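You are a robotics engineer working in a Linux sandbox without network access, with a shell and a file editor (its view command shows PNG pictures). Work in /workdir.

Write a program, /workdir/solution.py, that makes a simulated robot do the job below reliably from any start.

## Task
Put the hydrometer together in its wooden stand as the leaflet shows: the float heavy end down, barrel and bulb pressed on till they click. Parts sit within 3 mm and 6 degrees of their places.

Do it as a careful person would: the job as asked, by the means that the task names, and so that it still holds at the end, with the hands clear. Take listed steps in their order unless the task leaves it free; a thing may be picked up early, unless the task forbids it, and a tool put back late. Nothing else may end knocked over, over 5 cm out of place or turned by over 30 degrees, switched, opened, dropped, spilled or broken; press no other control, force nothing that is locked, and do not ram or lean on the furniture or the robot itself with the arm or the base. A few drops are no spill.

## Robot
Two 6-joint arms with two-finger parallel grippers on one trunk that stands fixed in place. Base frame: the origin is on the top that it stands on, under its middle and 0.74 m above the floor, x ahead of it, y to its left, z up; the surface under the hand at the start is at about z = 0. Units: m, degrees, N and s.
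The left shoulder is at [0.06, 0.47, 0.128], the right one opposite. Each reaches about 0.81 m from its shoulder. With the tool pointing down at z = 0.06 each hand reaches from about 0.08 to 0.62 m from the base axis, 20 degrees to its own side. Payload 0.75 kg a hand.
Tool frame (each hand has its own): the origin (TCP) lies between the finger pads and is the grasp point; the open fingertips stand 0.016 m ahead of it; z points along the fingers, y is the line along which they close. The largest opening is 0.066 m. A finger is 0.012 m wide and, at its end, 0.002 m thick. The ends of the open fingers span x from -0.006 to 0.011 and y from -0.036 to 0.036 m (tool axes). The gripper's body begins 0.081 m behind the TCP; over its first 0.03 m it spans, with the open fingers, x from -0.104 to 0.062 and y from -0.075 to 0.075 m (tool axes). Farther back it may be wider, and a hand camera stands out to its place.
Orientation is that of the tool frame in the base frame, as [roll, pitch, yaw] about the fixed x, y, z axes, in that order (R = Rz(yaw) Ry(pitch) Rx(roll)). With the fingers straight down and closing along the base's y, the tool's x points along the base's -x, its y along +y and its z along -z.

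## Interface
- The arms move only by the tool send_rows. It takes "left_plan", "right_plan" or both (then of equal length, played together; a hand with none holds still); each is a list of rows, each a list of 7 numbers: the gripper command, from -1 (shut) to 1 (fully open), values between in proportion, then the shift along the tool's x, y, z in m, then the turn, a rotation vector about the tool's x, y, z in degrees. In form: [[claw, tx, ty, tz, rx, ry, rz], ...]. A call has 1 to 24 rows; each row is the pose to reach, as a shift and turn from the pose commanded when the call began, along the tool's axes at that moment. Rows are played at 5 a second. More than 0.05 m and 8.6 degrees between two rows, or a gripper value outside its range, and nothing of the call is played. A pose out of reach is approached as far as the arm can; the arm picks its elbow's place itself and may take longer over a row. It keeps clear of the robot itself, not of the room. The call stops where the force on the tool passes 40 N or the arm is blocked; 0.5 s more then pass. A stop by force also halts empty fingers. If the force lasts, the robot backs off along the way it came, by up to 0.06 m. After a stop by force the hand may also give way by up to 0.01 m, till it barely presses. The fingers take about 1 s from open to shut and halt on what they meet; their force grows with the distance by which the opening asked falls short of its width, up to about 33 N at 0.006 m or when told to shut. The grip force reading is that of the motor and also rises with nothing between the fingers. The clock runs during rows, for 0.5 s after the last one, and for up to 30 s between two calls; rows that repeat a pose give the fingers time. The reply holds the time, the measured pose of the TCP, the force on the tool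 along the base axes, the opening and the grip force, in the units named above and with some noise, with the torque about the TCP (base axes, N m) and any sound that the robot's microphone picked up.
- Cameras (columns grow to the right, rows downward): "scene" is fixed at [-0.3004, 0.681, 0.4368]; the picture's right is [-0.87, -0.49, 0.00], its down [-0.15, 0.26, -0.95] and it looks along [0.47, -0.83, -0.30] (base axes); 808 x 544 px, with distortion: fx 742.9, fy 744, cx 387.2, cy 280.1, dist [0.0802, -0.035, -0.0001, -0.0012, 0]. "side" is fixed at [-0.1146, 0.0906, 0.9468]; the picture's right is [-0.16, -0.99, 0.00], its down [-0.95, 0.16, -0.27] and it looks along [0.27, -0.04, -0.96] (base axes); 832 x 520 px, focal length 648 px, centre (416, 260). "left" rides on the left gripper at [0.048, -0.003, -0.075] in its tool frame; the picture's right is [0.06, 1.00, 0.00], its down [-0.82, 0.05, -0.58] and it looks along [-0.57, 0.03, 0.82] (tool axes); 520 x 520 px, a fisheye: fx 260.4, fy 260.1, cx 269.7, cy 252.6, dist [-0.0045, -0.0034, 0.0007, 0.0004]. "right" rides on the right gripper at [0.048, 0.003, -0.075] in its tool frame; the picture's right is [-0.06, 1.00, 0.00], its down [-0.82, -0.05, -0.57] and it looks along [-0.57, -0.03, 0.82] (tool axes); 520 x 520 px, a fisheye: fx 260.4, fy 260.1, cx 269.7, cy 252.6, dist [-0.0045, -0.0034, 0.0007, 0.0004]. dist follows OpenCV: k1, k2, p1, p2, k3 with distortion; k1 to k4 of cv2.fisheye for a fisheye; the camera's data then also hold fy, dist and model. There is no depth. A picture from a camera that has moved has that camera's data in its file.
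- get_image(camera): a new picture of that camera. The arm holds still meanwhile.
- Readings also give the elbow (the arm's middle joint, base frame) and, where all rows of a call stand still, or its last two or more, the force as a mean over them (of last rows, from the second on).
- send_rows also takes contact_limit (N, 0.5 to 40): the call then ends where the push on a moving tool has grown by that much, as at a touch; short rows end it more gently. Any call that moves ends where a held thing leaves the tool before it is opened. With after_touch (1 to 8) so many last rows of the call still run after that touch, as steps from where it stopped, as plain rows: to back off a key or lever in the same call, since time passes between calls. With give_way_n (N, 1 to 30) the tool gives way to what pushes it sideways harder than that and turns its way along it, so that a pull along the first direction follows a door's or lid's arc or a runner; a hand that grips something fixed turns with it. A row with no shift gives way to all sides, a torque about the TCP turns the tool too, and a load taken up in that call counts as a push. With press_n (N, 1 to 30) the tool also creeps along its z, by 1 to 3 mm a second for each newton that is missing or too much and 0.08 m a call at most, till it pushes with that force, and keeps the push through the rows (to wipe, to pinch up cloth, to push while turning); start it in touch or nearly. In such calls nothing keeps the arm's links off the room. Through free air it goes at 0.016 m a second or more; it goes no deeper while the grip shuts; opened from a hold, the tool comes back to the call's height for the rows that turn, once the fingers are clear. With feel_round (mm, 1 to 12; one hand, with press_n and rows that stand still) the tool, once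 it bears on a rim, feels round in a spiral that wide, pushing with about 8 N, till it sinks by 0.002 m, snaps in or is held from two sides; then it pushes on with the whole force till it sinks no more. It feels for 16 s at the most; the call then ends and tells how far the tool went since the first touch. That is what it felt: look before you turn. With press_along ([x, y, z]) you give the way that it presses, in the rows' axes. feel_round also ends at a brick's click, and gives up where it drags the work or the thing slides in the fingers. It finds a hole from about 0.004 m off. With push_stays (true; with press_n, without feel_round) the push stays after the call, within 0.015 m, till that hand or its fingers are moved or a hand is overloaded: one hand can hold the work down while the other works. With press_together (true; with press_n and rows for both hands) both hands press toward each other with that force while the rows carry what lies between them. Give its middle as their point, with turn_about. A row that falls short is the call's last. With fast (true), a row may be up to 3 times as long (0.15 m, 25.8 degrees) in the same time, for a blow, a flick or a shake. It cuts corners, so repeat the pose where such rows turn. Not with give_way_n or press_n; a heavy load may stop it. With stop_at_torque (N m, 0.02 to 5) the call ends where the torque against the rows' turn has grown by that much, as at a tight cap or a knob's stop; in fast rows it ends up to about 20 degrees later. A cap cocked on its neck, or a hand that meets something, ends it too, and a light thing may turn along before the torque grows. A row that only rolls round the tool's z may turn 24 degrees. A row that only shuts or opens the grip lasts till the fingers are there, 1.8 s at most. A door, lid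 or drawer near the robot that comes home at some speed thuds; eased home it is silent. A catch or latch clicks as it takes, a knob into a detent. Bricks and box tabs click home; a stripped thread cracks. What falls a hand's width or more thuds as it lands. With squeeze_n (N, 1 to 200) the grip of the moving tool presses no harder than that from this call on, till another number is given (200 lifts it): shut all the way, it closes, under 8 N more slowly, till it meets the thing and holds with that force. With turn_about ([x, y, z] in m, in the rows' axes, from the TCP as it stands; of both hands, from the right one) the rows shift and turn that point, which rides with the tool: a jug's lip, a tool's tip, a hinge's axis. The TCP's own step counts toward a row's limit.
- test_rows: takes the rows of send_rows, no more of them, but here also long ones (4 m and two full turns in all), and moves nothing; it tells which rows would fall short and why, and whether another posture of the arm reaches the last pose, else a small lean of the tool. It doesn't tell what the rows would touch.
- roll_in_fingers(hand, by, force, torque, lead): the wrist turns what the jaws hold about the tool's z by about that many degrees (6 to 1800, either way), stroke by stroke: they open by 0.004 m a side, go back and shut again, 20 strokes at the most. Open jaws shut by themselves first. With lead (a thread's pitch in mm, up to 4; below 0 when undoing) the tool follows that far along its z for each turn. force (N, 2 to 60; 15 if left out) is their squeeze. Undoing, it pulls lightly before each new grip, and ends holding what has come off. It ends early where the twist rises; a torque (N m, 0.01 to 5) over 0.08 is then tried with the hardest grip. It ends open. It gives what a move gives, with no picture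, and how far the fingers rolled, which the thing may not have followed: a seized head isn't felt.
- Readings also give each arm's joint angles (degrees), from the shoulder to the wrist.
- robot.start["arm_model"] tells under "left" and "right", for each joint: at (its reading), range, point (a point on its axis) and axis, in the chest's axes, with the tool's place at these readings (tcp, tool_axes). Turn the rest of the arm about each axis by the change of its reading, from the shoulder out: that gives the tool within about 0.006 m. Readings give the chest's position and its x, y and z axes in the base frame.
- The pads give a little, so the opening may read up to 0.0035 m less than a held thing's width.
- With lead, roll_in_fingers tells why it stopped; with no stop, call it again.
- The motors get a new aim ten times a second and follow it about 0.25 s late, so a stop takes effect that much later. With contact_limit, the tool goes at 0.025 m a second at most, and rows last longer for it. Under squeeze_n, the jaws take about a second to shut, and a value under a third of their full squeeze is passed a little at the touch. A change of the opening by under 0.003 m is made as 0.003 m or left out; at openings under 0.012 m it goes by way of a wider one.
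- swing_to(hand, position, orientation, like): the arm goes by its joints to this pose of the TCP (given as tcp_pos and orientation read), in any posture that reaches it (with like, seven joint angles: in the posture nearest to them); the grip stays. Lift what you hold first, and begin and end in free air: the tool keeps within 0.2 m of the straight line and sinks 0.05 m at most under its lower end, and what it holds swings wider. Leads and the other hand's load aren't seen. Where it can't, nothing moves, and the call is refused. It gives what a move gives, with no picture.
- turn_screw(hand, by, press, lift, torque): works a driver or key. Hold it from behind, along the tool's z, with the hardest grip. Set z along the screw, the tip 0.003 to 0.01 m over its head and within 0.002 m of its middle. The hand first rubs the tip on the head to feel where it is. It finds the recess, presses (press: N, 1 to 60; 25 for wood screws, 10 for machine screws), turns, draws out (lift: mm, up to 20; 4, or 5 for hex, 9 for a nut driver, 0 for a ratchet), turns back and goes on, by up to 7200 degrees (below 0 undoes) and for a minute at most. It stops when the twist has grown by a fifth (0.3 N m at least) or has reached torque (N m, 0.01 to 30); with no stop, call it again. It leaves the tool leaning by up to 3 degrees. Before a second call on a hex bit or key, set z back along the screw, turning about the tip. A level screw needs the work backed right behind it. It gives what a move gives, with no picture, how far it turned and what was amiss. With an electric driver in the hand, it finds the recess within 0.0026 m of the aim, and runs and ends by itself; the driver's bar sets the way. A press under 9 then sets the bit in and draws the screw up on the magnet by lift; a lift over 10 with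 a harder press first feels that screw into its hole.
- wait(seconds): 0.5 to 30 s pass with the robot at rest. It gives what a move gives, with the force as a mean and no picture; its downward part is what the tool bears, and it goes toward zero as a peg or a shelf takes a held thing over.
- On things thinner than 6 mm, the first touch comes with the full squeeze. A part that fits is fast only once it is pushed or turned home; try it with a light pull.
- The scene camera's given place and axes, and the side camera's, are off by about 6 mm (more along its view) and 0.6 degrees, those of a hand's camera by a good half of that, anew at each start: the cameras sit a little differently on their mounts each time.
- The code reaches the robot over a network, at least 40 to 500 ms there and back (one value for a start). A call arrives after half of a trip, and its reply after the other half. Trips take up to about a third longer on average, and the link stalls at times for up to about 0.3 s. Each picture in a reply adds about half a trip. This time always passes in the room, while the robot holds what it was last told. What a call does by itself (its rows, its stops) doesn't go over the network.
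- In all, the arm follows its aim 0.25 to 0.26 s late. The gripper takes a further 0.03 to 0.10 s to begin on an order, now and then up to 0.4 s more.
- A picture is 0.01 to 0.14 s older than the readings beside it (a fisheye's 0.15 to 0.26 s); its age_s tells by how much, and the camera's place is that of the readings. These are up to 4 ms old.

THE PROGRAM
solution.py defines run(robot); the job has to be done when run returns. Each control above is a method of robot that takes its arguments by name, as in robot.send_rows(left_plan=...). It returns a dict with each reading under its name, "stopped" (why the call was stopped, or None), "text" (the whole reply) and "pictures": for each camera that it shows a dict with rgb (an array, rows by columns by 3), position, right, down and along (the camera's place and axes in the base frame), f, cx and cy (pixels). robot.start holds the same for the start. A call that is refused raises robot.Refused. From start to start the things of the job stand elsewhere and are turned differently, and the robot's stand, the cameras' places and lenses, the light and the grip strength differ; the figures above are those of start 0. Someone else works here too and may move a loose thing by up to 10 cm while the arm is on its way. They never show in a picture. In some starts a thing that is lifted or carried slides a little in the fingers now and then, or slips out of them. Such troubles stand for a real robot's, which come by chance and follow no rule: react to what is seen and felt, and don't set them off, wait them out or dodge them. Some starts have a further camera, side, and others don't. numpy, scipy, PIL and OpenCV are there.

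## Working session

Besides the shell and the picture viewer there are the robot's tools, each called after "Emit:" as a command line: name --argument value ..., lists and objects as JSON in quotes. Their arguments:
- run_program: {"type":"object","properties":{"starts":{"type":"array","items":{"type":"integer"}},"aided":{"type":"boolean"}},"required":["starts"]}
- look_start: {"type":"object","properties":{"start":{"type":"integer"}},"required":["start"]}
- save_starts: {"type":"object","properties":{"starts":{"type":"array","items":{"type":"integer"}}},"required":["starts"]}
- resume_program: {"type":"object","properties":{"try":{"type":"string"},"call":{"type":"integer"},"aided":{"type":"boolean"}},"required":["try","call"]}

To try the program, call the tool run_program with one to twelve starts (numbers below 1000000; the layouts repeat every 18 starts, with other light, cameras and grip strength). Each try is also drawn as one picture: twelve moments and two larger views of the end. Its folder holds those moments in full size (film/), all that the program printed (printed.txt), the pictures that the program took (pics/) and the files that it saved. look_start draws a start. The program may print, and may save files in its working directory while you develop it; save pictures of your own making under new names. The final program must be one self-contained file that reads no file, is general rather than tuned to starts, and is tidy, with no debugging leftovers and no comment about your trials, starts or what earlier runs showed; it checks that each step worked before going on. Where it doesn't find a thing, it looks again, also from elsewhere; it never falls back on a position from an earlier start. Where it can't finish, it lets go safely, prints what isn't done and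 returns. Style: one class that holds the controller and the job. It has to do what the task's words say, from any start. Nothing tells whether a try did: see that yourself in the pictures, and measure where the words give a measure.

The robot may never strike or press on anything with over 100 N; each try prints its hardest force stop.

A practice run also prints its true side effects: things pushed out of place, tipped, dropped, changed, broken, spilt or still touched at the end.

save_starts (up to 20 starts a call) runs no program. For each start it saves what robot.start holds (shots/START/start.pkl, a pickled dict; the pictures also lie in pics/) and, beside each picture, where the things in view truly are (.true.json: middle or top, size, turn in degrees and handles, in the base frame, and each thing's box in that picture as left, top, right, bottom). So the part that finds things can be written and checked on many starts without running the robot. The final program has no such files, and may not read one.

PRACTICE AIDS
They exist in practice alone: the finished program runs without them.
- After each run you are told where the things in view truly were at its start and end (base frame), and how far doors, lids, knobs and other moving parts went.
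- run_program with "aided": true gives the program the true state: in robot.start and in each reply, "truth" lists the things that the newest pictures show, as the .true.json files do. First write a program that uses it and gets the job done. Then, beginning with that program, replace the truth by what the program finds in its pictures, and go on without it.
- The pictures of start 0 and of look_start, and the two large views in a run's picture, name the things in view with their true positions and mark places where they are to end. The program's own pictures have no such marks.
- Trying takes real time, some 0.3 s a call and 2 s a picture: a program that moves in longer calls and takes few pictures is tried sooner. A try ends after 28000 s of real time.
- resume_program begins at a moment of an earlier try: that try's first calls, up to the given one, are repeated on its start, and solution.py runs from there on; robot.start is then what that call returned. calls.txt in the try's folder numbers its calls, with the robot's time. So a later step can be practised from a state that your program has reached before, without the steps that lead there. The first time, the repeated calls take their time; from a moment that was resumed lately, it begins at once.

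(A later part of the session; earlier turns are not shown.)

View /workdir/v/a.png

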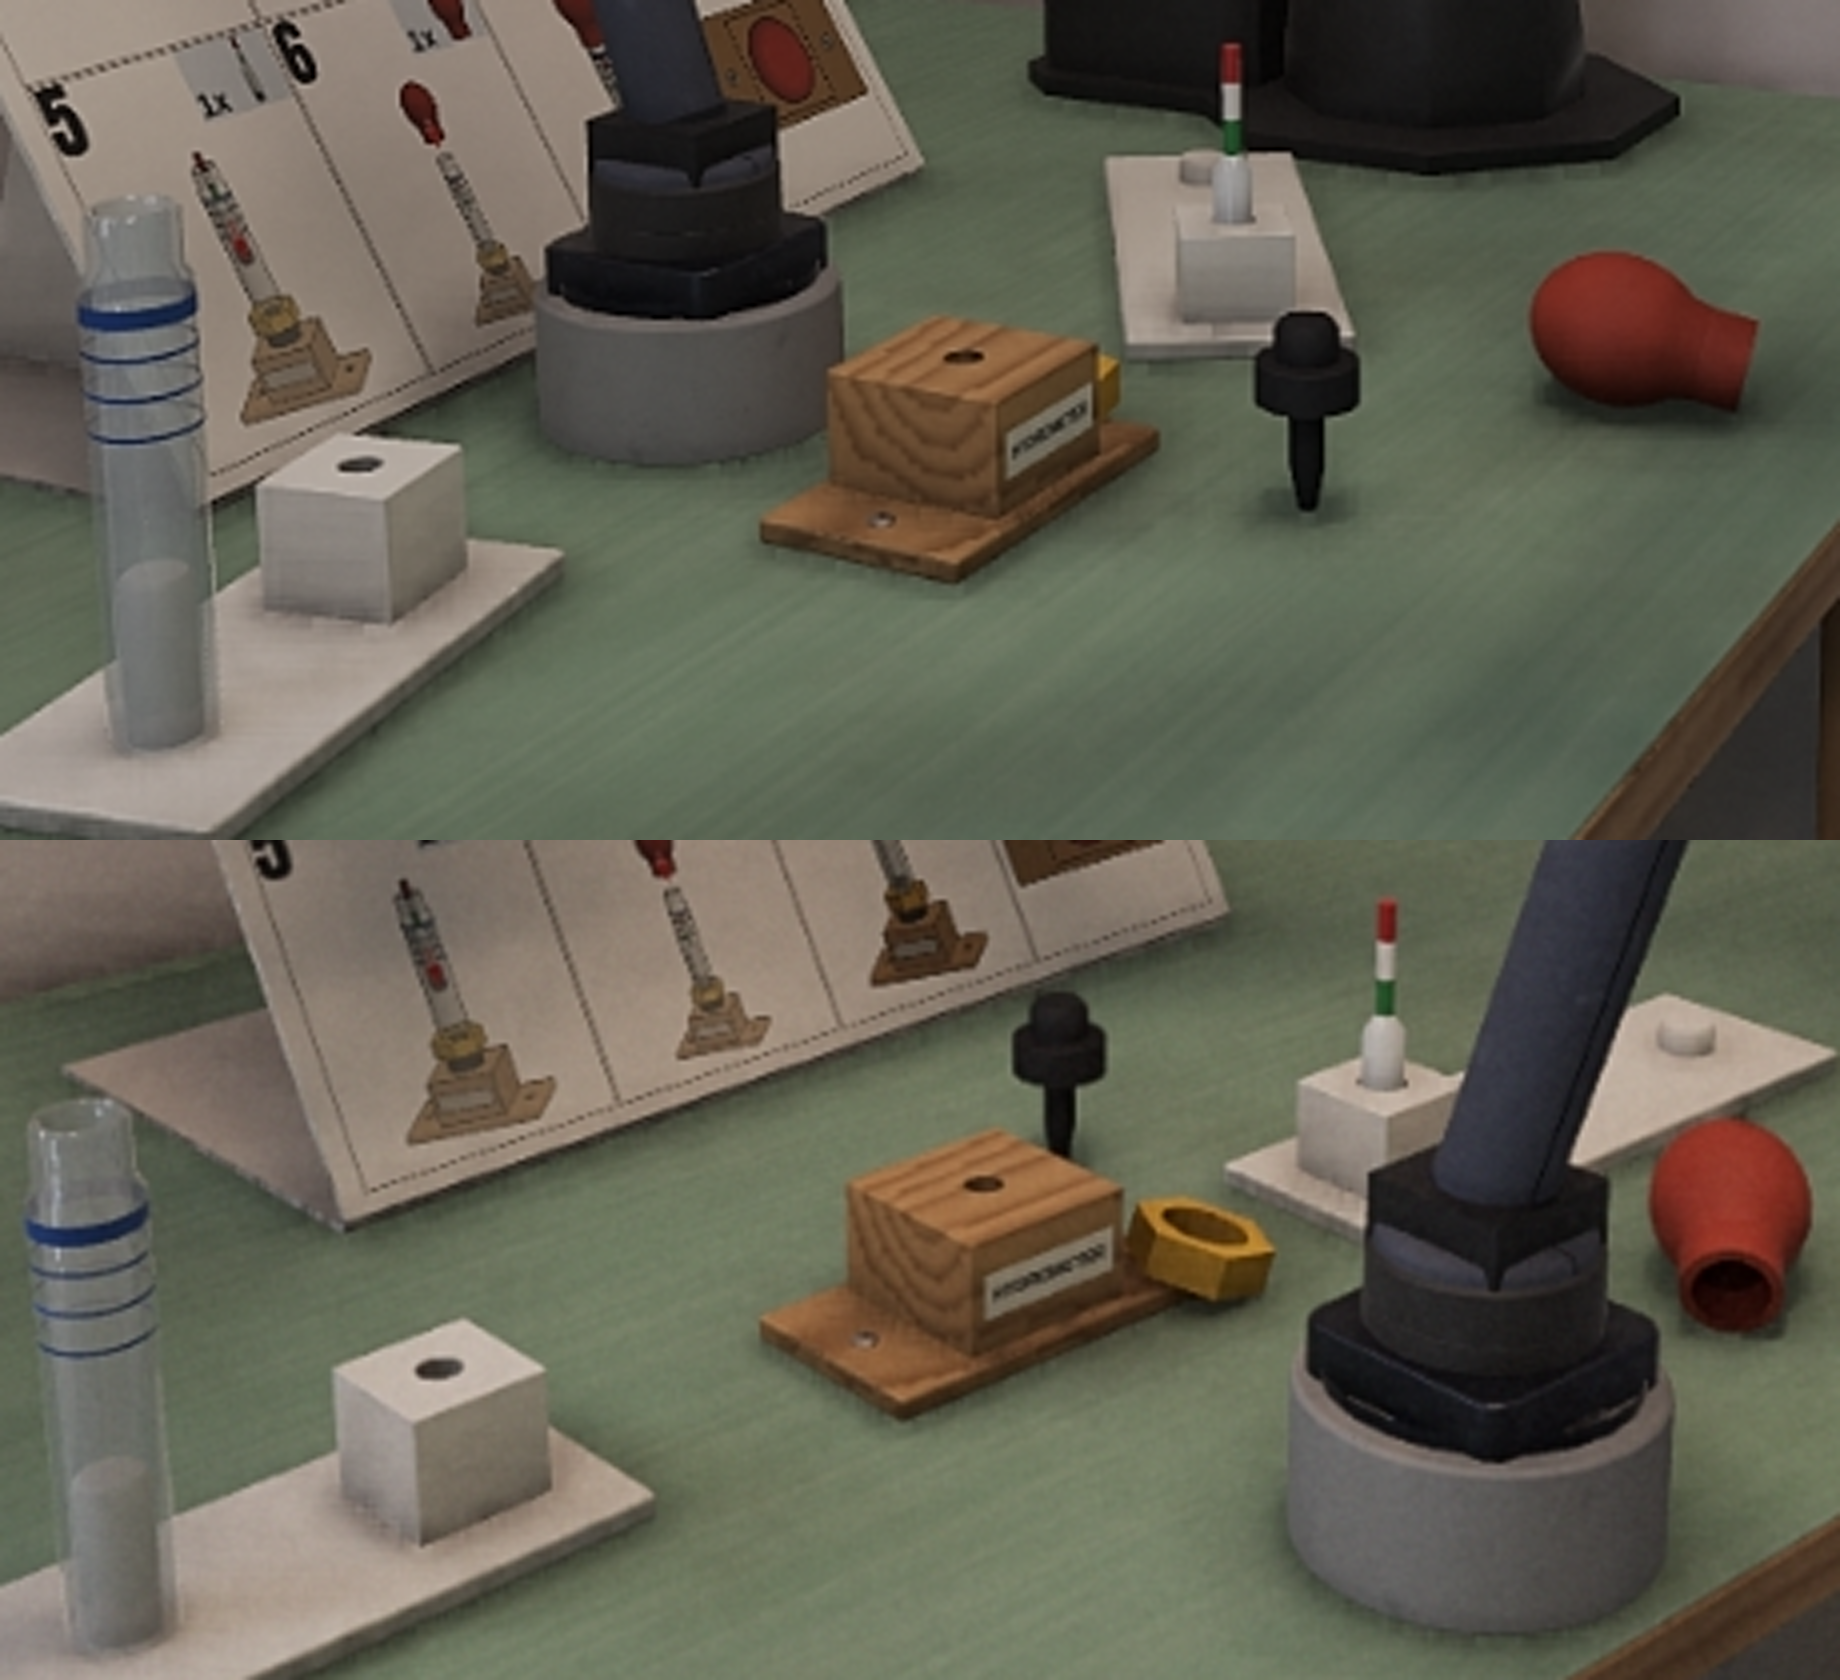

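```bash
cd /workdir; cat > solution.py <<'E'
import numpy as np, time, pickle, os
from scipy.spatial.transform import Rotation as Ro

def pose(r,h):
    return np.array(r[h+'_tcp_pos']), Ro.from_euler('xyz',r[h+'_orientation'],degrees=True).as_matrix()
def run(robot):
    print(os.getcwd(), [a for a in dir(robot) if not a.startswith('_')])
    log=[]
    r=robot.start
    print(r.get('truth'))
    cmd={h:pose(r,h) for h in ('left','right')}
    def show(tag,r,t0):
        print(tag,'real %.2f'%(time.time()-t0),'keys',[k for k in r if k not in robot.start],list(r['pictures']))
        print(r['text'])
        log.append((tag,r))
    def go(h,p,R,claw=1,step=0.03,hold=0,**kw):
        p0,R0=cmd[h]
        d=R0.T@(np.array(p)-p0); w=Ro.from_matrix(R0.T@R).as_rotvec(degrees=True)
        n=int(max(1,np.ceil(np.linalg.norm(d)/step),np.ceil(np.linalg.norm(w)/8)))
        rows=[[claw,*(d*k/n),*(w*k/n)] for k in range(1,n+1)]
        rows+= [rows[-1]]*hold
        t0=time.time()
        r=robot.send_rows(**{h+'_plan':[[float(x) for x in a] for a in rows]},**kw)
        cmd[h]=(np.array(p,float),R)
        show('go '+h+str(p),r,t0)
        q,Q=pose(r,h)
        print('ERR',np.round((q-p)*1000,1),np.round(Ro.from_matrix(Q@R.T).as_rotvec(degrees=True),2))
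        return r
    D=np.diag([-1.,1,-1])
    def Rz(a): return Ro.from_euler('z',a,degrees=True).as_matrix()
    t0=time.time(); show('wait',robot.wait(seconds=1),t0)
    go('right',[0.25,-0.3,0.28],Rz(45)@D)
    go('left',[0.2,0.06,0.22],Rz(-60)@D)
    t0=time.time(); show('img',robot.get_image(camera='left'),t0)
    t0=time.time(); show('img',robot.get_image(camera='side'),t0)
    go('left',[0.2,0.06,0.22],Rz(-60)@D)
    go('left',[0.2,0.06,0.222],Rz(-60)@D)
    go('left',[0.2,0.06,0.224],Rz(-60)@D)
    go('left',[0.202,0.06,0.224],Rz(-60)@D)
    go('left',[0.204,0.06,0.224],Rz(-60)@D)
    go('left',[0.17,0.03,0.12],Rz(-60)@D,claw=0)
    t0=time.time(); show('test',{'pictures':{},**robot.test_rows(left_plan=[[1,0,0.1,0,0,0,0],[1,0,0.4,0,0,0,0]])},t0)
    pickle.dump(log,open('log.pkl','wb'))
E
```

```text
(no output)
```

Emit:
run_program --starts '[0]' --aided true

```text
start 0: the program ran to its end; ended at 13 s after 12 calls; force stops 0; side effects: none; picture: runs/003_start0/film.png
truly, at the start (base frame, m): rubber nozzle middle [0.102, 0.014, 0.03], turned 128.0 degrees; yellow collar middle [0.048, -0.17, 0.007], turned 114.0 degrees; striped float middle [0.16, -0.135, 0.056], turned -90.0 degrees; clear barrel middle [0.229, 0.239, 0.076], turned -126.0 degrees; red rubber bulb middle [0.261, -0.094, 0.023], turned 74.0 degrees; leaflet middle [0.456, -0.037, 0.133], turned -103.0 degrees; drying rack middle [0.203, 0.203, 0.025], turned -126.0 degrees; long drying rack middle [0.16, -0.22, 0.02], turned -90.0 degrees
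truly, at the end (base frame, m): rubber nozzle middle [0.102, 0.014, 0.03], turned 128.0 degrees; yellow collar middle [0.048, -0.17, 0.007], turned 114.0 degrees; striped float middle [0.16, -0.135, 0.056], turned -90.0 degrees; clear barrel middle [0.229, 0.239, 0.076], turned -126.0 degrees; red rubber bulb middle [0.261, -0.094, 0.023], turned 74.0 degrees; drying rack middle [0.203, 0.203, 0.025], turned -126.0 degrees; long drying rack middle [0.16, -0.22, 0.02], turned -90.0 degrees; leaflet middle [0.456, -0.037, 0.133], turned -103.0 degrees
idth: 0.066
left_finger_force: 0.1
left_joint angles: [71.3, 15.2, 0.0, 71.8, -0.3, 93.8, 11.4]
left_elbow: [0.104, 0.341, 0.4021]
right_tcp_pos: [0.2502, -0.2984, 0.2805]
right_orientation: [179.9, 0.2, -135.1]
right_contact_force: [3.9, 2.9, 2.8]
right_ft_torque: [0.06, -0.05, -0.01]
right_width: 0.066
right_finger_force: 0.0
right_joint angles: [42.0, -18.8, 0.0, 99.4, 0.1, 99.3, -2.9]
right_elbow: [0.03, -0.4968, 0.431]
left joints allow a turn about the tool's z of: [180.0, -160.0]
chest position: [-0.0001, 0.0, 0.1279]
chest axes: [[1.0, 0.0, 0.0], [0.0, 1.0, 0.0], [0.0, 0.0, 1.0]]
ERR [-2.3  0.  -6. ] [ 0.77 -0.13  0.2 ]
go left[0.204, 0.06, 0.224] real 0.55 keys ["left joints allow a turn about the tool's z of"] []
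time: 11.5
left_tcp_pos: [0.2021, 0.0604, 0.2194]
left_orientation: [179.5, -0.5, 120.2]
left_contact_force: [-1.3, 1.3, -4.0]
left_ft_torque: [-0.2, -0.02, 0.0]
left_width: 0.066
left_finger_force: 0.0
left_joint angles: [71.0, 15.2, 0.0, 71.5, -0.3, 93.9, 11.2]
left_elbow: [0.104, 0.341, 0.4021]
right_tcp_pos: [0.2501, -0.2985, 0.2805]
right_orientation: [179.9, 0.2, -135.1]
right_contact_force: [3.4, 3.0, 3.2]
right_ft_torque: [0.05, -0.01, 0.0]
right_width: 0.066
right_finger_force: 0.1
right_joint angles: [42.0, -18.8, 0.0, 99.4, 0.1, 99.3, -2.9]
right_elbow: [0.03, -0.4968, 0.431]
left joints allow a turn about the tool's z of: [180.0, -160.0]
chest position: [-0.0001, 0.0, 0.1279]
chest axes: [[1.0, 0.0, 0.0], [0.0, 1.0, 0.0], [0.0, 0.0, 1.0]]
ERR [-1.9  0.4 -4.6] [ 0.68 -0.18  0.2 ]
go left[0.17, 0.03, 0.12] real 1.08 keys ["left joints allow a turn about the tool's z of"] []
time: 13.0
left_tcp_pos: [0.1716, 0.0295, 0.1285]
left_orientation: [179.7, 0.7, 120.0]
left_contact_force: [0.7, 0.0, 2.4]
left_ft_torque: [0.16, 0.1, -0.03]
left_width: 0.0331
left_finger_force: 0.0
left_joint angles: [76.0, 20.0, 0.0, 81.7, -0.5, 77.7, 16.0]
left_elbow: [0.0979, 0.3161, 0.389]
right_tcp_pos: [0.25, -0.2986, 0.2804]
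right_orientation: [179.9, 0.2, -135.1]
right_contact_force: [2.3, 2.3, 2.7]
right_ft_torque: [0.04, 0.0, -0.02]
right_width: 0.066
right_finger_force: 0.1
right_joint angles: [42.0, -18.8, 0.0, 99.4, 0.1, 99.3, -2.9]
right_elbow: [0.03, -0.4968, 0.431]
left joints allow a turn about the tool's z of: [190.0, -160.0]
chest position: [-0.0001, 0.0, 0.1279]
chest axes: [[1.0, 0.0, 0.0], [0.0, 1.0, 0.0], [0.0, 0.0, 1.0]]
ERR [ 1.6 -0.5  8.5] [-0.46 -0.61  0.  ]
test real 0.27 keys ['every row is in reach'] []
every row is in reach
```

```bash
cd /workdir; ls -R runs/003_start0; cat runs/003_start0/calls.txt; grep -v '^left_\|^right_\|^chest' runs/003_start0/printed.txt | cut -c1-600; grep 'left_contact\|left_joint' runs/003_start0/printed.txt
```

```text
runs/003_start0:
calls.txt
film
film.png
log.pkl
pics
printed.txt
solution.py

runs/003_start0/film:
00_0s.png
01_0s.png
02_6s.png
03_6s.png
04_6s.png
05_6s.png
06_11s.png
07_11s.png
08_11s.png
09_11s.png
10_13s.png
11_13s.png

runs/003_start0/pics:
000_left.json
000_left.png
000_right.json
000_right.png
000_scene.json
000_scene.png
000_side.json
000_side.png
005_left.json
005_left.png
006_side.json
006_side.png
1 1.7 s wait
2 3.6 s send_rows
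3 6.0 s send_rows
4 6.2 s get_image
5 6.6 s get_image
6 7.7 s send_rows
7 8.7 s send_rows
8 9.6 s send_rows
9 10.5 s send_rows
10 11.5 s send_rows
11 13.0 s send_rows
12 13.3 s test_rows
/workdir/runs/003_start0 ['Refused', 'start']
[{'name': 'rubber nozzle', 'centre': [0.102, 0.014, 0.03], 'size': [0.032, 0.032, 0.059], 'yaw': 128.0, 'tilt': 0, 'foot_top_z': [0.0, 0.059]}, {'name': 'yellow collar', 'centre': [0.048, -0.17, 0.007], 'size': [0.042, 0.042, 0.014], 'yaw': 114.0, 'tilt': 0, 'foot_top_z': [0.0, 0.014]}, {'name': 'striped float', 'centre': [0.16, -0.135, 0.056], 'size': [0.014, 0.014, 0.095], 'yaw': -90.0, 'tilt': 0, 'foot_top_z': [0.008, 0.103]}, {'name': 'clear barrel', 'centre': [0.229, 0.239, 0.076], 'size': [0.027, 0.027, 0.135], 'yaw': -126.0, 'tilt': 0, 'foot_top_z': [0.008, 0.143]}, {'name': 'red rubber
wait real 0.74 keys ['left_mean force', 'right_mean force'] []
time: 1.7
go right[0.25, -0.3, 0.28] real 1.07 keys ["right joints allow a turn about the tool's z of"] []
time: 3.6
right joints allow a turn about the tool's z of: [170.0, -170.0]
ERR [0.9 2.4 1.3] [ 0.35 -0.21 -0.3 ]
go left[0.2, 0.06, 0.22] real 1.18 keys ["left joints allow a turn about the tool's z of"] []
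time: 6.0
left joints allow a turn about the tool's z of: [180.0, -160.0]
ERR [-0.5 -0.8 -5.5] [ 0.86 -0.08  0.3 ]
img real 1.40 keys ['taken'] ['left']
taken
img real 0.87 keys ['taken'] ['side']
taken
go left[0.2, 0.06, 0.22] real 0.42 keys ['left_mean force', 'right_mean force', "left joints allow a turn about the tool's z of"] []
time: 7.7
left joints allow a turn about the tool's z of: [180.0, -160.0]
ERR [-0.6 -0.4 -5.1] [ 0.86 -0.08  0.3 ]
go left[0.2, 0.06, 0.222] real 0.40 keys ["left joints allow a turn about the tool's z of"] []
time: 8.7
left joints allow a turn about the tool's z of: [180.0, -160.0]
ERR [-0.6 -0.4 -7. ] [ 0.86 -0.08  0.3 ]
go left[0.2, 0.06, 0.224] real 0.45 keys ["left joints allow a turn about the tool's z of"] []
time: 9.6
left joints allow a turn about the tool's z of: [180.0, -160.0]
ERR [-0.8 -0.1 -6.5] [ 0.86 -0.08  0.3 ]
go left[0.202, 0.06, 0.224] real 0.44 keys ["left joints allow a turn about the tool's z of"] []
time: 10.5
left joints allow a turn about the tool's z of: [180.0, -160.0]
ERR [-2.3  0.  -6. ] [ 0.77 -0.13  0.2 ]
go left[0.204, 0.06, 0.224] real 0.55 keys ["left joints allow a turn about the tool's z of"] []
time: 11.5
left joints allow a turn about the tool's z of: [180.0, -160.0]
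ERR [-1.9  0.4 -4.6] [ 0.68 -0.18  0.2 ]
go left[0.17, 0.03, 0.12] real 1.08 keys ["left joints allow a turn about the tool's z of"] []
time: 13.0
left joints allow a turn about the tool's z of: [190.0, -160.0]
ERR [ 1.6 -0.5  8.5] [-0.46 -0.61  0.  ]
test real 0.27 keys ['every row is in reach'] []
every row is in reach
left_contact_force: [2.2, -2.9, 1.2]
left_joint angles: [54.9, 33.0, 0.0, 42.1, 0.0, 105.9, 54.6]
left_contact_force: [2.2, -3.3, 2.6]
left_joint angles: [54.9, 33.0, 0.0, 42.1, 0.0, 105.8, 54.6]
left_contact_force: [2.5, -9.2, 2.0]
left_joint angles: [71.4, 15.4, 0.0, 72.2, -0.3, 93.3, 11.6]
left_contact_force: [2.6, -9.1, 2.0]
left_joint angles: [71.4, 15.3, 0.0, 72.3, -0.3, 93.3, 11.6]
left_contact_force: [2.0, -3.7, -1.7]
left_joint angles: [71.4, 15.2, 0.0, 72.3, -0.3, 93.3, 11.6]
left_contact_force: [0.7, 1.0, -3.6]
left_joint angles: [71.4, 15.2, 0.0, 71.8, -0.3, 93.8, 11.6]
left_contact_force: [-1.0, 1.3, -3.3]
left_joint angles: [71.3, 15.2, 0.0, 71.8, -0.3, 93.8, 11.4]
left_contact_force: [-1.3, 1.3, -4.0]
left_joint angles: [71.0, 15.2, 0.0, 71.5, -0.3, 93.9, 11.2]
left_contact_force: [0.7, 0.0, 2.4]
left_joint angles: [76.0, 20.0, 0.0, 81.7, -0.5, 77.7, 16.0]
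```

```bash
mkdir -p /workdir/dev; cd /workdir; cat > dev/kin.py <<'E'
import numpy as np
from scipy.spatial.transform import Rotation as Ro
SIDE={'left':1,'right':-1}
L1,A1,L2,L3=np.hypot(.3,.06),np.arctan2(.06,.3),.3,.1997
def rx(a): c,s=np.cos(a),np.sin(a); return np.array([[1,0,0],[0,c,-s],[0,s,c]])
def ry(a): c,s=np.cos(a),np.sin(a); return np.array([[c,0,s],[0,1,0],[-s,0,c]])
def rz(a): c,s=np.cos(a),np.sin(a); return np.array([[c,-s,0],[s,c,0],[0,0,1]])
def sh(h): return np.array([.06,.47*SIDE[h],.128])
def fk(h,q):
    R=rz(q[0])@ry(q[1]); e=sh(h)+R@[.06,0,.3]
    R=R@ry(q[2]); w=e+R[:,2]*L2
    R=R@rz(q[3])@ry(q[4])@rz(q[5])
    return w+R[:,2]*L3,R
def ik(h,p,R,like=None):
    w=p-R[:,2]*L3-sh(h)
    q0=np.arctan2(w[1],w[0]); d=np.linalg.norm(w)
    c=(d*d-L1*L1-L2*L2)/(2*L1*L2)
    if abs(c)>1: return None
    b=np.arccos(c)
    a=np.arctan2(np.hypot(w[0],w[1]),w[2])-np.arctan2(L2*np.sin(b),L1+L2*c)
    q1=a-A1; q2=b+A1
    M=(rz(q0)@ry(q1+q2)).T@R
    q4=np.arccos(np.clip(M[2,2],-1,1)); q3=np.arctan2(M[1,2],M[0,2]); q5=np.arctan2(M[2,1],-M[2,0])
    q=np.array([q0,q1,q2,q3,q4,q5])
    if like is not None:
        alt=q+[0,0,0,np.pi,-2*q4,np.pi]
        c=[like+(x-like+np.pi)%(2*np.pi)-np.pi for x in (q,alt)]
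        q=min(c,key=lambda x:np.abs(x-like).sum())
    return q
def pose(r,h):
    return np.array(r[h+'_tcp_pos']), Ro.from_euler('xyz',r[h+'_orientation'],degrees=True).as_matrix()
def jread(r,h):
    a=np.radians(r[h+'_joint angles'])[[0,1,3,4,5,6]]; s=-SIDE[h]
    return a*[s,1,1,s,1,s]
E
python3 - <<'E'
import sys;sys.path.insert(0,'/workdir/dev')
from kin import *
import pickle
log=pickle.load(open('/workdir/runs/003_start0/log.pkl','rb'))
for t,r in log:
    if 'left_tcp_pos' not in r: continue
    for h in SIDE:
        q=jread(r,h); p,R=pose(r,h); P,Q=fk(h,q)
        print(h,np.round((P-p)*1000,1),np.round(Ro.from_matrix(Q@R.T).as_rotvec(degrees=True),2),np.round(np.degrees(ik(h,p,R,q)-q),2))
E
```

```text
left [ 0.4 -0.1 -0.6] [ 0.02  0.08 -0.1 ] [-0.05 -0.12  0.08  0.06 -0.02 -0.13]
right [0.3 0.6 0.1] [0.01 0.08 0.1 ] [ 0.01 -0.17  0.25 -0.07 -0.12  0.1 ]
left [ 0.6 -0.4 -0.5] [ 0.03  0.02 -0.1 ] [-0.03 -0.23  0.29 -0.   -0.1  -0.13]
right [0.5 0.4 0.4] [-0.01 -0.02  0.02] [-0.01 -0.12  0.19  0.02 -0.06  0.01]
left [-0.  -0.3 -0.3] [ 0.09  0.08 -0.08] [-0.   -0.14  0.14  0.05 -0.12 -0.08]
right [0.4 0.4 0.2] [-0.08  0.06  0.02] [-0.01 -0.17  0.19  0.02 -0.11  0.01]
left [-0.1 -0.3 -0.5] [ 0.09  0.08 -0.08] [ 0.   -0.12  0.09  0.05 -0.08 -0.08]
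right [0.1 0.1 0.3] [-0.08  0.06  0.02] [-0.01 -0.11  0.16  0.02 -0.15  0.01]
left [-0.1 -0.1  0.2] [-0.    0.05 -0.08] [ 0.   -0.02  0.07  0.05 -0.06 -0.08]
right [0.2 0.2 0.4] [-0.   -0.01  0.02] [-0.01 -0.07  0.15  0.01 -0.07  0.01]
left [ 0.  -0.3  0.3] [-0.    0.05 -0.08] [-0.01 -0.07  0.16  0.05 -0.1  -0.09]
right [0.2 0.3 0.5] [-0.   -0.01  0.02] [-0.03 -0.09  0.18  0.01 -0.09 -0.01]
left [ 0.2 -0.1 -0.2] [ 0.08  0.1  -0.08] [-0.05 -0.13  0.15  0.07 -0.13 -0.13]
right [0.1 0.2 0.1] [-0.07  0.06  0.02] [-0.03 -0.11  0.12  0.01 -0.1  -0.01]
left [ 0.2 -0.4 -0. ] [-0.02  0.09  0.02] [-0.05 -0.1   0.14  0.09 -0.05 -0.02]
right [0.2 0.3 0.1] [-0.07  0.06  0.02] [-0.03 -0.14  0.15  0.01 -0.1  -0.01]
left [ 0.1 -0.4  0.4] [-0.01 -0.01 -0.11] [ 0.01 -0.06  0.17 -0.01 -0.1  -0.1 ]
right [0.3 0.4 0.2] [-0.07  0.06  0.02] [-0.03 -0.17  0.19  0.01 -0.12 -0.01]
```

```bash
cd /workdir; cat > solution.py <<'E'
import sys; sys.path.insert(0,'/workdir/dev')
from kin import *
import time,pickle
def run(robot):
    r=robot.start
    cmd={h:pose(r,h) for h in SIDE}
    qc={h:jread(r,h) for h in SIDE}
    log=[]
    def go(T,hold=0):
        n=1
        for h in T:
            p,R=fk(h,T[h]); p0,R0=cmd[h]
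            n=max(n,int(np.ceil(np.linalg.norm(p-p0)/.03)),int(np.ceil(Ro.from_matrix(R0.T@R).magnitude()/np.radians(7))))
        a={}
        for h in T:
            p0,R0=cmd[h]; rows=[]
            for k in range(1,n+1):
                p,R=fk(h,qc[h]+(T[h]-qc[h])*k/n)
                rows.append([1.,*map(float,R0.T@(p-p0)),*map(float,Ro.from_matrix(R0.T@R).as_rotvec(degrees=True))])
            a[h+'_plan']=rows+[rows[-1]]*hold
            cmd[h]=(p,R); qc[h]=T[h]
        r=robot.send_rows(**a)
        log.append((dict(qc),r))
        return r
    D=np.diag([-1.,1,-1])
    rng=np.random.default_rng(0)
    for base in ([.2,.17,.26,0],[.12,.25,.33,-.6]):
        q0={h:ik(h,np.array([base[0],base[1]*SIDE[h],base[2]]),rz(-1.1*SIDE[h])@ry(base[3])@D,qc[h]) for h in SIDE}
        go(q0)
        for amp in (3,1):
            for i in range(20):
                go({h:q0[h]+np.radians(rng.uniform(-amp,amp,6))*[1,1,1,1.5,1.5,1.5] for h in SIDE})
                if i%5==4:
                    log.append((dict(qc),robot.wait(seconds=3)))
        go({h:q0[h]-np.radians(2) for h in SIDE})
        for s in list(np.linspace(-2,0,11))+list(np.linspace(0,-2.4,13)):
            go({h:q0[h]+np.radians(s) for h in SIDE})
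    pickle.dump(log,open('log.pkl','wb'))
E
```

```text
(no output)
```

Emit:
run_program --starts '[0,2]' --aided true

```text
start 0: the program ran to its end; ended at 198 s after 148 calls; force stops 0; side effects: none; picture: runs/004_start0/film.png
truly, at the start (base frame, m): rubber nozzle middle [0.102, 0.014, 0.03], turned 128.0 degrees; yellow collar middle [0.048, -0.17, 0.007], turned 114.0 degrees; striped float middle [0.16, -0.135, 0.056], turned -90.0 degrees; clear barrel middle [0.229, 0.239, 0.076], turned -126.0 degrees; red rubber bulb middle [0.261, -0.094, 0.023], turned 74.0 degrees; leaflet middle [0.456, -0.037, 0.133], turned -103.0 degrees; drying rack middle [0.203, 0.203, 0.025], turned -126.0 degrees; long drying rack middle [0.16, -0.22, 0.02], turned -90.0 degrees
truly, at the end (base frame, m): rubber nozzle middle [0.102, 0.014, 0.03], turned 128.0 degrees; yellow collar middle [0.048, -0.17, 0.007], turned 114.0 degrees; striped float middle [0.16, -0.135, 0.056], turned -90.0 degrees; clear barrel middle [0.229, 0.239, 0.076], turned -126.0 degrees; red rubber bulb middle [0.261, -0.094, 0.023], turned 74.0 degrees; drying rack middle [0.203, 0.203, 0.025], turned -126.0 degrees; long drying rack middle [0.16, -0.22, 0.02], turned -90.0 degrees; leaflet middle [0.456, -0.037, 0.133], turned -103.0 degrees

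start 2: the program ran to its end; ended at 194 s after 148 calls; force stops 0; side effects: none; picture: runs/004_start2/film.png
truly, at the start (base frame, m): rubber nozzle middle [0.217, 0.019, 0.03], turned 17.0 degrees; yellow collar middle [0.115, 0.038, 0.015], turned -49.0 degrees; striped float middle [0.119, 0.158, 0.056], turned 122.0 degrees; clear barrel middle [0.037, -0.259, 0.076], turned 101.0 degrees; red rubber bulb middle [0.273, 0.152, 0.023], turned 13.0 degrees; long drying rack middle [0.075, 0.231, 0.02], turned 122.0 degrees; drying rack middle [0.028, -0.215, 0.025], turned 101.0 degrees
truly, at the end (base frame, m): rubber nozzle middle [0.217, 0.019, 0.03], turned 17.0 degrees; yellow collar middle [0.115, 0.038, 0.015], turned -49.0 degrees; striped float middle [0.119, 0.158, 0.056], turned 122.0 degrees; clear barrel middle [0.037, -0.259, 0.076], turned 101.0 degrees; red rubber bulb middle [0.273, 0.152, 0.023], turned 13.0 degrees; long drying rack middle [0.075, 0.231, 0.02], turned 122.0 degrees; drying rack middle [0.028, -0.215, 0.025], turned 101.0 degrees; leaflet middle [-0.178, 0.062, 0.133], turned 92.0 degrees
```

```bash
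cd /workdir; cat > dev/plot.py <<'E'
import cv2,numpy as np
COL=[(200,0,0),(0,0,220),(0,150,0),(0,140,200),(160,0,160),(0,0,0)]
def plot(series,title='',size=(400,260),line=False):
    W,H=size; im=np.full((H,W,3),255,np.uint8)
    X=np.concatenate([np.asarray(s[0],float) for s in series]);Y=np.concatenate([np.asarray(s[1],float) for s in series])
    x0,x1,y0,y1=X.min(),X.max()+1e-9,Y.min(),Y.max()+1e-9
    f=lambda x,y:(int(45+(x-x0)/(x1-x0)*(W-55)),int(H-20-(y-y0)/(y1-y0)*(H-40)))
    for v in np.linspace(y0,y1,5):
        cv2.line(im,f(x0,v),f(x1,v),(225,225,225)); cv2.putText(im,'%.3g'%v,(0,f(x0,v)[1]+4),0,.38,(0,0,0))
    for v in np.linspace(x0,x1,5): cv2.putText(im,'%.3g'%v,(f(v,y0)[0]-18,H-4),0,.38,(0,0,0))
    if y0<0<y1: cv2.line(im,f(x0,0),f(x1,0),(120,120,120))
    for i,(xs,ys) in enumerate(series):
        P=[f(x,y) for x,y in zip(xs,ys)]
        for p in P: cv2.circle(im,p,2,COL[i%6],-1)
        if line:
            for a,b in zip(P,P[1:]): cv2.line(im,a,b,COL[i%6])
    cv2.putText(im,title,(50,14),0,.45,(0,0,0))
    return im
def grid(ims,n):
    H=max(i.shape[0] for i in ims);W=max(i.shape[1] for i in ims)
    ims=[np.pad(i,((0,H-i.shape[0]),(0,W-i.shape[1]),(0,0))) for i in ims]
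    ims=list(ims)+[np.zeros_like(ims[0])]*(-len(ims)%n)
    return np.vstack([np.hstack(ims[i:i+n]) for i in range(0,len(ims),n)])
E
python3 - <<'E'
import sys;sys.path.insert(0,'/workdir/dev')
from kin import *;from plot import *
import pickle
ims=[];ims2=[]
S=[[] for j in range(6)];S2=[[] for j in range(6)]
for run in ('004_start0','004_start2'):
  log=pickle.load(open(f'/workdir/runs/{run}/log.pkl','rb'))
  for h in SIDE:
    C=np.degrees([c[h] for c,r in log]); M=np.degrees([ik(h,*pose(r,h),c[h]) for c,r in log])
    for j in range(6):
        d=C[1:,j]-M[:-1,j]; e=C[1:,j]-M[1:,j]; k=np.abs(d)<6
        S[j].append((d[k],e[k])); S2[j].append((C[49:74,j]-C[49,j],M[49:74,j]-C[49,j]))
    w=[i for i,(c,r) in enumerate(log) if 'left_mean force' in r and i and (C[i]==C[i-1]).all()]
    print(np.round(np.mean([np.abs(M[i]-M[i-1]) for i in w],0),3))
cv2.imwrite('v/a.png',grid([plot(S[j],f'j{j} residual vs demanded') for j in range(6)]+[plot(S2[j],f'j{j} ramp',line=True) for j in range(6)],3))
E
```

```text
[0.057 0.052 0.098 0.099 0.058 0.056]
[0.04  0.075 0.108 0.066 0.051 0.055]
[0.043 0.076 0.12  0.083 0.109 0.041]
[0.065 0.068 0.097 0.057 0.065 0.08 ]
```

View /workdir/v/a.png

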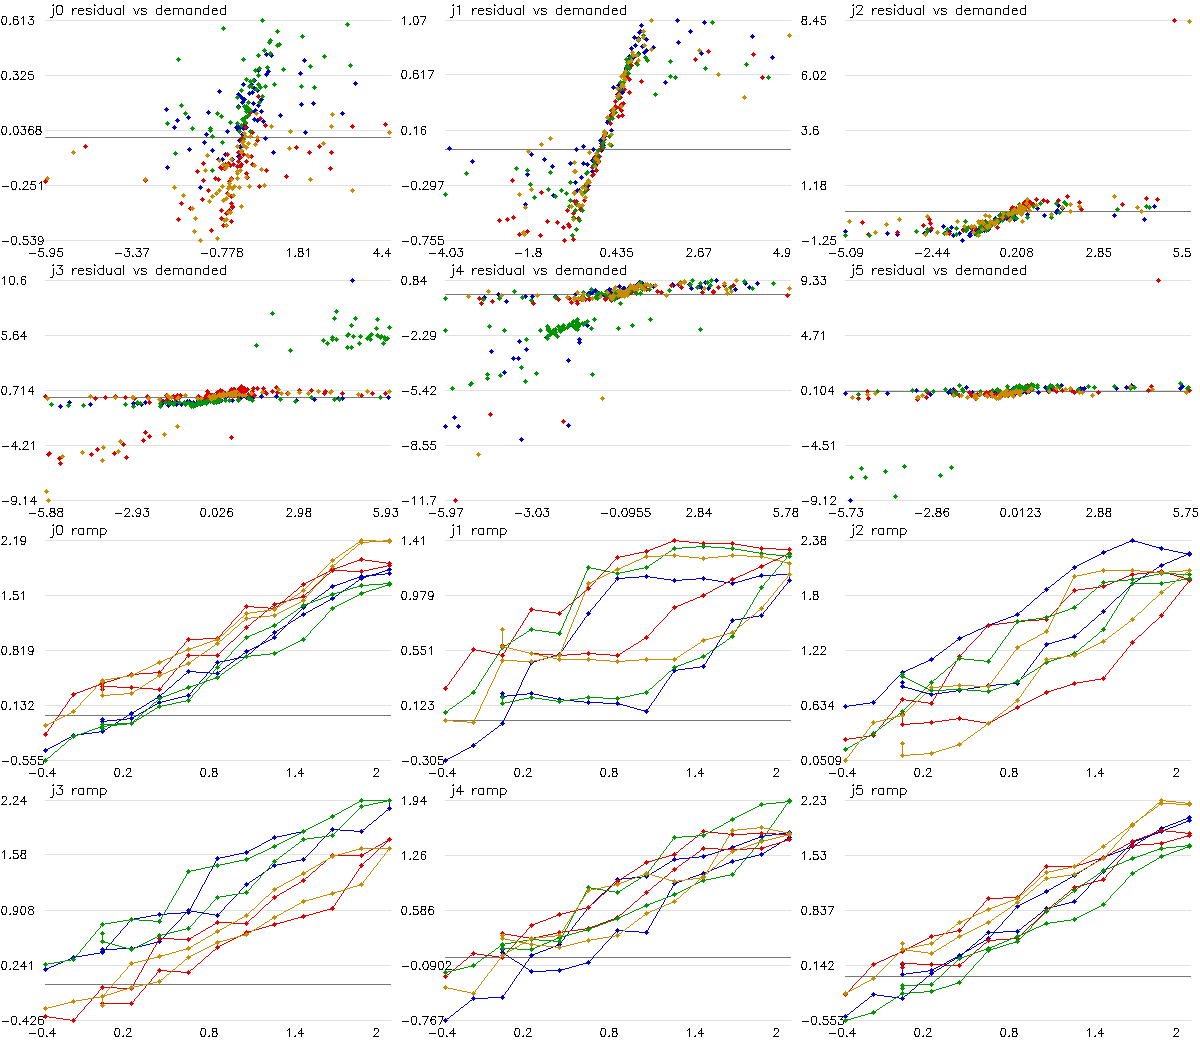

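```bash
cd /workdir; python3 - <<'E'
import sys;sys.path.insert(0,'/workdir/dev')
from kin import *;from plot import *
import pickle
np.set_printoptions(precision=2,suppress=True,linewidth=200)
log=pickle.load(open(f'/workdir/runs/004_start0/log.pkl','rb'))
for i in list(range(72,82))+[130,147]:
    c,r=log[i]
    print(i,r['stopped'],[ (k,v) for k,v in r.items() if not k.startswith(('left_','right_','chest','text','truth','pictures','stopped','time'))])
    for h in SIDE: print('  ',np.degrees(c[h]),np.degrees(jread(r,h)),(pose(r,h)[0]-fk(h,c[h])[0])*1000)
print(log[74][1]['text'][:300])
from scipy.optimize import least_squares
import kin
def res(x):
    o=[]
    for c,r in log:
        for h in SIDE:
            q=jread(r,h)
            R=rz(q[0])@ry(q[1]); e=sh(h)+[0,0,x[0]]+R@[x[1],0,x[2]]
            R=R@ry(q[2]); w=e+R[:,2]*x[3]
            R=R@rz(q[3])@ry(q[4])@rz(q[5])
            o.append(w+R@x[4:7]-pose(r,h)[0])
    return np.ravel(o)*1000
s=least_squares(res,[0,.06,.3,.3,0,0,.2]);print(s.x*1000,np.std(s.fun))
E
```

```text
72 None [("left joints allow a turn about the tool's z of", [180.0, -170.0]), ("right joints allow a turn about the tool's z of", [170.0, -170.0])]
   [-67.18  -7.45  87.79  -2.2   93.05  -4.16] [-67.2  -7.3  88.5  -1.7  92.9  -4.2] [ 0.98  1.71 -4.72]
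   [62.78 -7.45 87.79 -2.2  93.05 -0.24] [63.2 -6.6 88.2 -2.4 93.3  0. ] [-1.79  0.77 -7.32]
73 None [("left joints allow a turn about the tool's z of", [180.0, -170.0]), ("right joints allow a turn about the tool's z of", [170.0, -170.0])]
   [-67.38  -7.65  87.59  -2.4   92.85  -4.36] [-67.5  -7.5  88.5  -1.8  92.6  -4.4] [ 1.28  1.71 -6.14]
   [62.58 -7.65 87.59 -2.4  92.85 -0.44] [62.8 -6.9 88.1 -2.4 93.1 -0.3] [-1.14 -0.01 -7.64]
74 stopped in row 4 (right hand): the arm was blocked (upper arm on something outside); the commanded pose is now the measured one [('left hand out of reach, approached as far as the arm can', "row 3 (row 3: the arm would meet the robot's body; short by 0.014 m and 3.0 degrees)"), ("left joints allow a turn about the tool's z of", [180.0, -160.0]), ("right joints allow a turn about the tool's z of", [160.0, -180.0]), ('the right upper arm leant on something, up to 53 N', ''), ('hardest press of base, trunk or arm so far', '51 N'), ('stops so far', 1)]
   [-85.76 -42.98 112.2   12.85  78.81 -21.62] [-76.4 -24.9 100.2   4.9  85.7 -12.6] [ 23.2 -50.9 -16.8]
   [ 85.76 -42.98 112.2  -12.85  78.81  21.62] [ 74.6 -25.3 100.3  -7.8  85.9  11.3] [ 40.3  42.9 -14.8]
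75 None [("left joints allow a turn about the tool's z of", [0.0, -160.0]), ("right joints allow a turn about the tool's z of", [160.0, -180.0]), ('the right upper arm leant on something, up to 13 N', ''), ('hardest press of base, trunk or arm so far', '51 N'), ('stops so far', 1)]
   [-86.6  -42.52 112.37  11.55  80.05 -20.03] [-76.7 -24.4 100.1   3.7  87.1 -11.2] [ 24.61 -50.35 -14.5 ]
   [ 86.11 -43.66 112.94 -12.03  77.38  19.84] [ 74.6 -25.3 100.4  -7.   84.7  10. ] [ 42.82  45.53 -13.74]
76 None [("left joints allow a turn about the tool's z of", [180.0, -160.0]), ("right joints allow a turn about the tool's z of", [160.0, -180.0]), ('the right upper arm leant on something, up to 22 N', ''), ('hardest press of base, trunk or arm so far', '51 N'), ('stops so far', 1)]
   [-85.49 -42.31 112.87  11.8   79.4  -17.24] [-76.7 -24.4 100.6   4.   86.4  -8.8] [ 20.67 -50.54 -13.64]
   [ 85.33 -40.93 109.69  -9.48  82.79  19.47] [ 74.8 -23.7  97.9  -5.7  90.1  10. ] [ 40.77  42.5  -12.58]
77 None [('left hand out of reach, approached as far as the arm can', "row 1 (row 1: the arm would meet the robot's body; short by 0.014 m and 3.0 degrees)"), ("left joints allow a turn about the tool's z of", [0.0, -160.0]), ("right joints allow a turn about the tool's z of", [160.0, -190.0]), ('hardest press of base, trunk or arm so far', '51 N'), ('stops so far', 1)]
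   [-88.69 -43.09 110.3   17.1   82.39 -17.47] [-76.9 -24.4 100.1   5.3  86.8  -8.3] [ 18.85 -57.75 -30.2 ]
   [ 86.39 -42.89 114.2  -11.48  76.55  25.52] [ 75.2 -25.2 101.7  -6.4  84.4  15.3] [ 40.88  42.14 -11.99]
78 None [("left joints allow a turn about the tool's z of", [180.0, -160.0]), ("right joints allow a turn about the tool's z of", [160.0, -180.0]), ('the right upper arm leant on something, up to 39 N', ''), ('hardest press of base, trunk or arm so far', '51 N'), ('stops so far', 1)]
   [-86.13 -41.34 112.21  10.    76.98 -20.95] [-76.4 -23.1 101.8  -0.6  83.2 -13. ] [ 17.45 -52.99 -28.45]
   [ 83.62 -45.9  111.8  -10.49  79.84  20.03] [ 74.8 -25.4  99.7  -5.8  86.8  10.6] [ 33.35  57.75 -22.79]
79 stopped in row 2 (right hand): the arm was blocked (upper arm on something outside); the commanded pose is now the measured one [("left joints allow a turn about the tool's z of", [190.0, -160.0]), ("right joints allow a turn about the tool's z of", [160.0, -180.0]), ('the right upper arm leant on something, up to 47 N', ''), ('hardest press of base, trunk or arm so far', '51 N'), ('stops so far', 2)]
   [-84.46 -43.08 115.2   15.34  81.79 -23.78] [-75.9 -23.2 103.    0.8  84.4 -13.7] [  0.18 -73.12 -19.26]
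   [ 83.68 -44.79 111.79 -12.74  76.06  24.13] [ 74.9 -25.3  99.7  -6.2  85.9  11.1] [ 26.96  46.66 -26.43]
80 None [('the right upper arm leant on something, up to 7 N', ''), ('hardest press of base, trunk or arm so far', '51 N'), ('stops so far', 2)]
   [-84.46 -43.08 115.2   15.34  81.79 -23.78] [-75.9 -23.1 102.8   0.6  84.3 -13.7] [ -0.02 -73.62 -18.76]
   [ 83.68 -44.79 111.79 -12.74  76.06  24.13] [ 74.9 -25.3  99.7  -6.2  85.9  11.2] [ 27.06  46.46 -26.53]
81 None [("left joints allow a turn about the tool's z of", [190.0, -160.0]), ("right joints allow a turn about the tool's z of", [160.0, -180.0]), ('hardest press of base, trunk or arm so far', '51 N'), ('stops so far', 2)]
   [-83.55 -44.09 112.25  13.7   80.81 -24.79] [-74.6 -23.2 100.   -1.3  83.6 -15.1] [  3.8  -79.42 -23.6 ]
   [ 84.45 -41.6  112.61  -9.25  78.34  20.77] [ 75.9 -23.4 100.9  -4.   88.8   9.1] [ 26.81  37.49 -22.19]
130 None [("left joints allow a turn about the tool's z of", [180.0, -160.0]), ("right joints allow a turn about the tool's z of", [160.0, -180.0]), ('hardest press of base, trunk or arm so far', '51 N'), ('stops so far', 2)]
   [-86.56 -43.78 111.4   12.05  78.01 -22.42] [-72.8 -26.9 101.1  -6.4  85.8 -12.8] [  5.94 -46.82 -21.79]
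   [ 84.96 -43.78 111.4  -13.65  78.01  20.82] [ 74.2 -25.2  96.9 -14.1  89.9  11.4] [55.42 29.54 -5.41]
147 None [("left joints allow a turn about the tool's z of", [180.0, -160.0]), ("right joints allow a turn about the tool's z of", [160.0, -180.0]), ('hardest press of base, trunk or arm so far', '51 N'), ('stops so far', 2)]
   [-88.16 -45.38 109.8   10.45  76.41 -24.02] [-71.9 -27.3  99.7  -9.6  84.9 -13.3] [ 12.32 -51.82 -28.15]
   [ 83.36 -45.38 109.8  -15.25  76.41  19.22] [ 73.3 -25.3  95.3 -15.6  88.6   9.8] [ 54.67  35.63 -13.91]
time: 102.1
left_tcp_pos: [0.1432, 0.1991, 0.3132]
left_orientation: [179.4, 19.6, 116.6]
left_contact_force: [-0.7, 2.6, -5.0]
left_ft_torque: [-0.2, -0.07, -0.04]
left_width: 0.066
left_finger_force: 0.0
left_joint angles: [76.4, -24.9, 0.0, 100.2, -4.9, 85.7, 12.6]
left_elbow: [0.0429, 0.5399, 0.
[ -0.11  59.46 300.19 300.14  -0.07   0.01 199.79] 0.22089227552494411
```

```bash
cd /workdir; cat >> dev/kin.py <<'E'
L1,A1,L2,L3=np.hypot(.3,.05955),np.arctan2(.05955,.3),.3,.1998
def frames(h,q):
    R0=rz(q[0]); R1=R0@ry(q[1]); s=sh(h); e=s+R1@[.05955,0,.3]
    R2=R1@ry(q[2]); w=e+R2[:,2]*L2
    R3=R2@rz(q[3]); R4=R3@ry(q[4]); R=R4@rz(q[5])
    return np.array([s,s,e,w,w,w]),np.array([R0[:,2],R0[:,1],R0[:,1],R2[:,2],R3[:,1],R[:,2]]),w+R[:,2]*L3,R
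def fk(h,q): return frames(h,q)[2:]
def jac(h,q):
    o,a,p,R=frames(h,q)
    return np.vstack([np.cross(a,p-o).T,a.T])
E
python3 - <<'E'
import sys;sys.path.insert(0,'/workdir/dev')
from kin import *;from plot import *
import pickle
S=[[] for j in range(6)];S2=[[] for j in range(6)]
for run in ('004_start0','004_start2'):
  log=pickle.load(open(f'/workdir/runs/{run}/log.pkl','rb'))[:74]
  for h in SIDE:
    C=np.degrees([c[h] for c,r in log]); M=np.degrees([ik(h,*pose(r,h),c[h]) for c,r in log])
    T=np.array([jac(h,c[h]).T@np.r_[r[h+'_contact_force'],r[h+'_ft_torque']] for c,r in log])
    for j in range(6):
        S[j].append((C[:,j]-M[:,j],T[:,j])); S2[j].append((np.arange(25),(C-M)[49:74,j]))
cv2.imwrite('v/a.png',grid([plot(S[j],f'j{j} torque vs residual') for j in range(6)]+[plot(S2[j],f'j{j} ramp residual',line=True) for j in range(6)],3))
E
```

```text
(no output)
```

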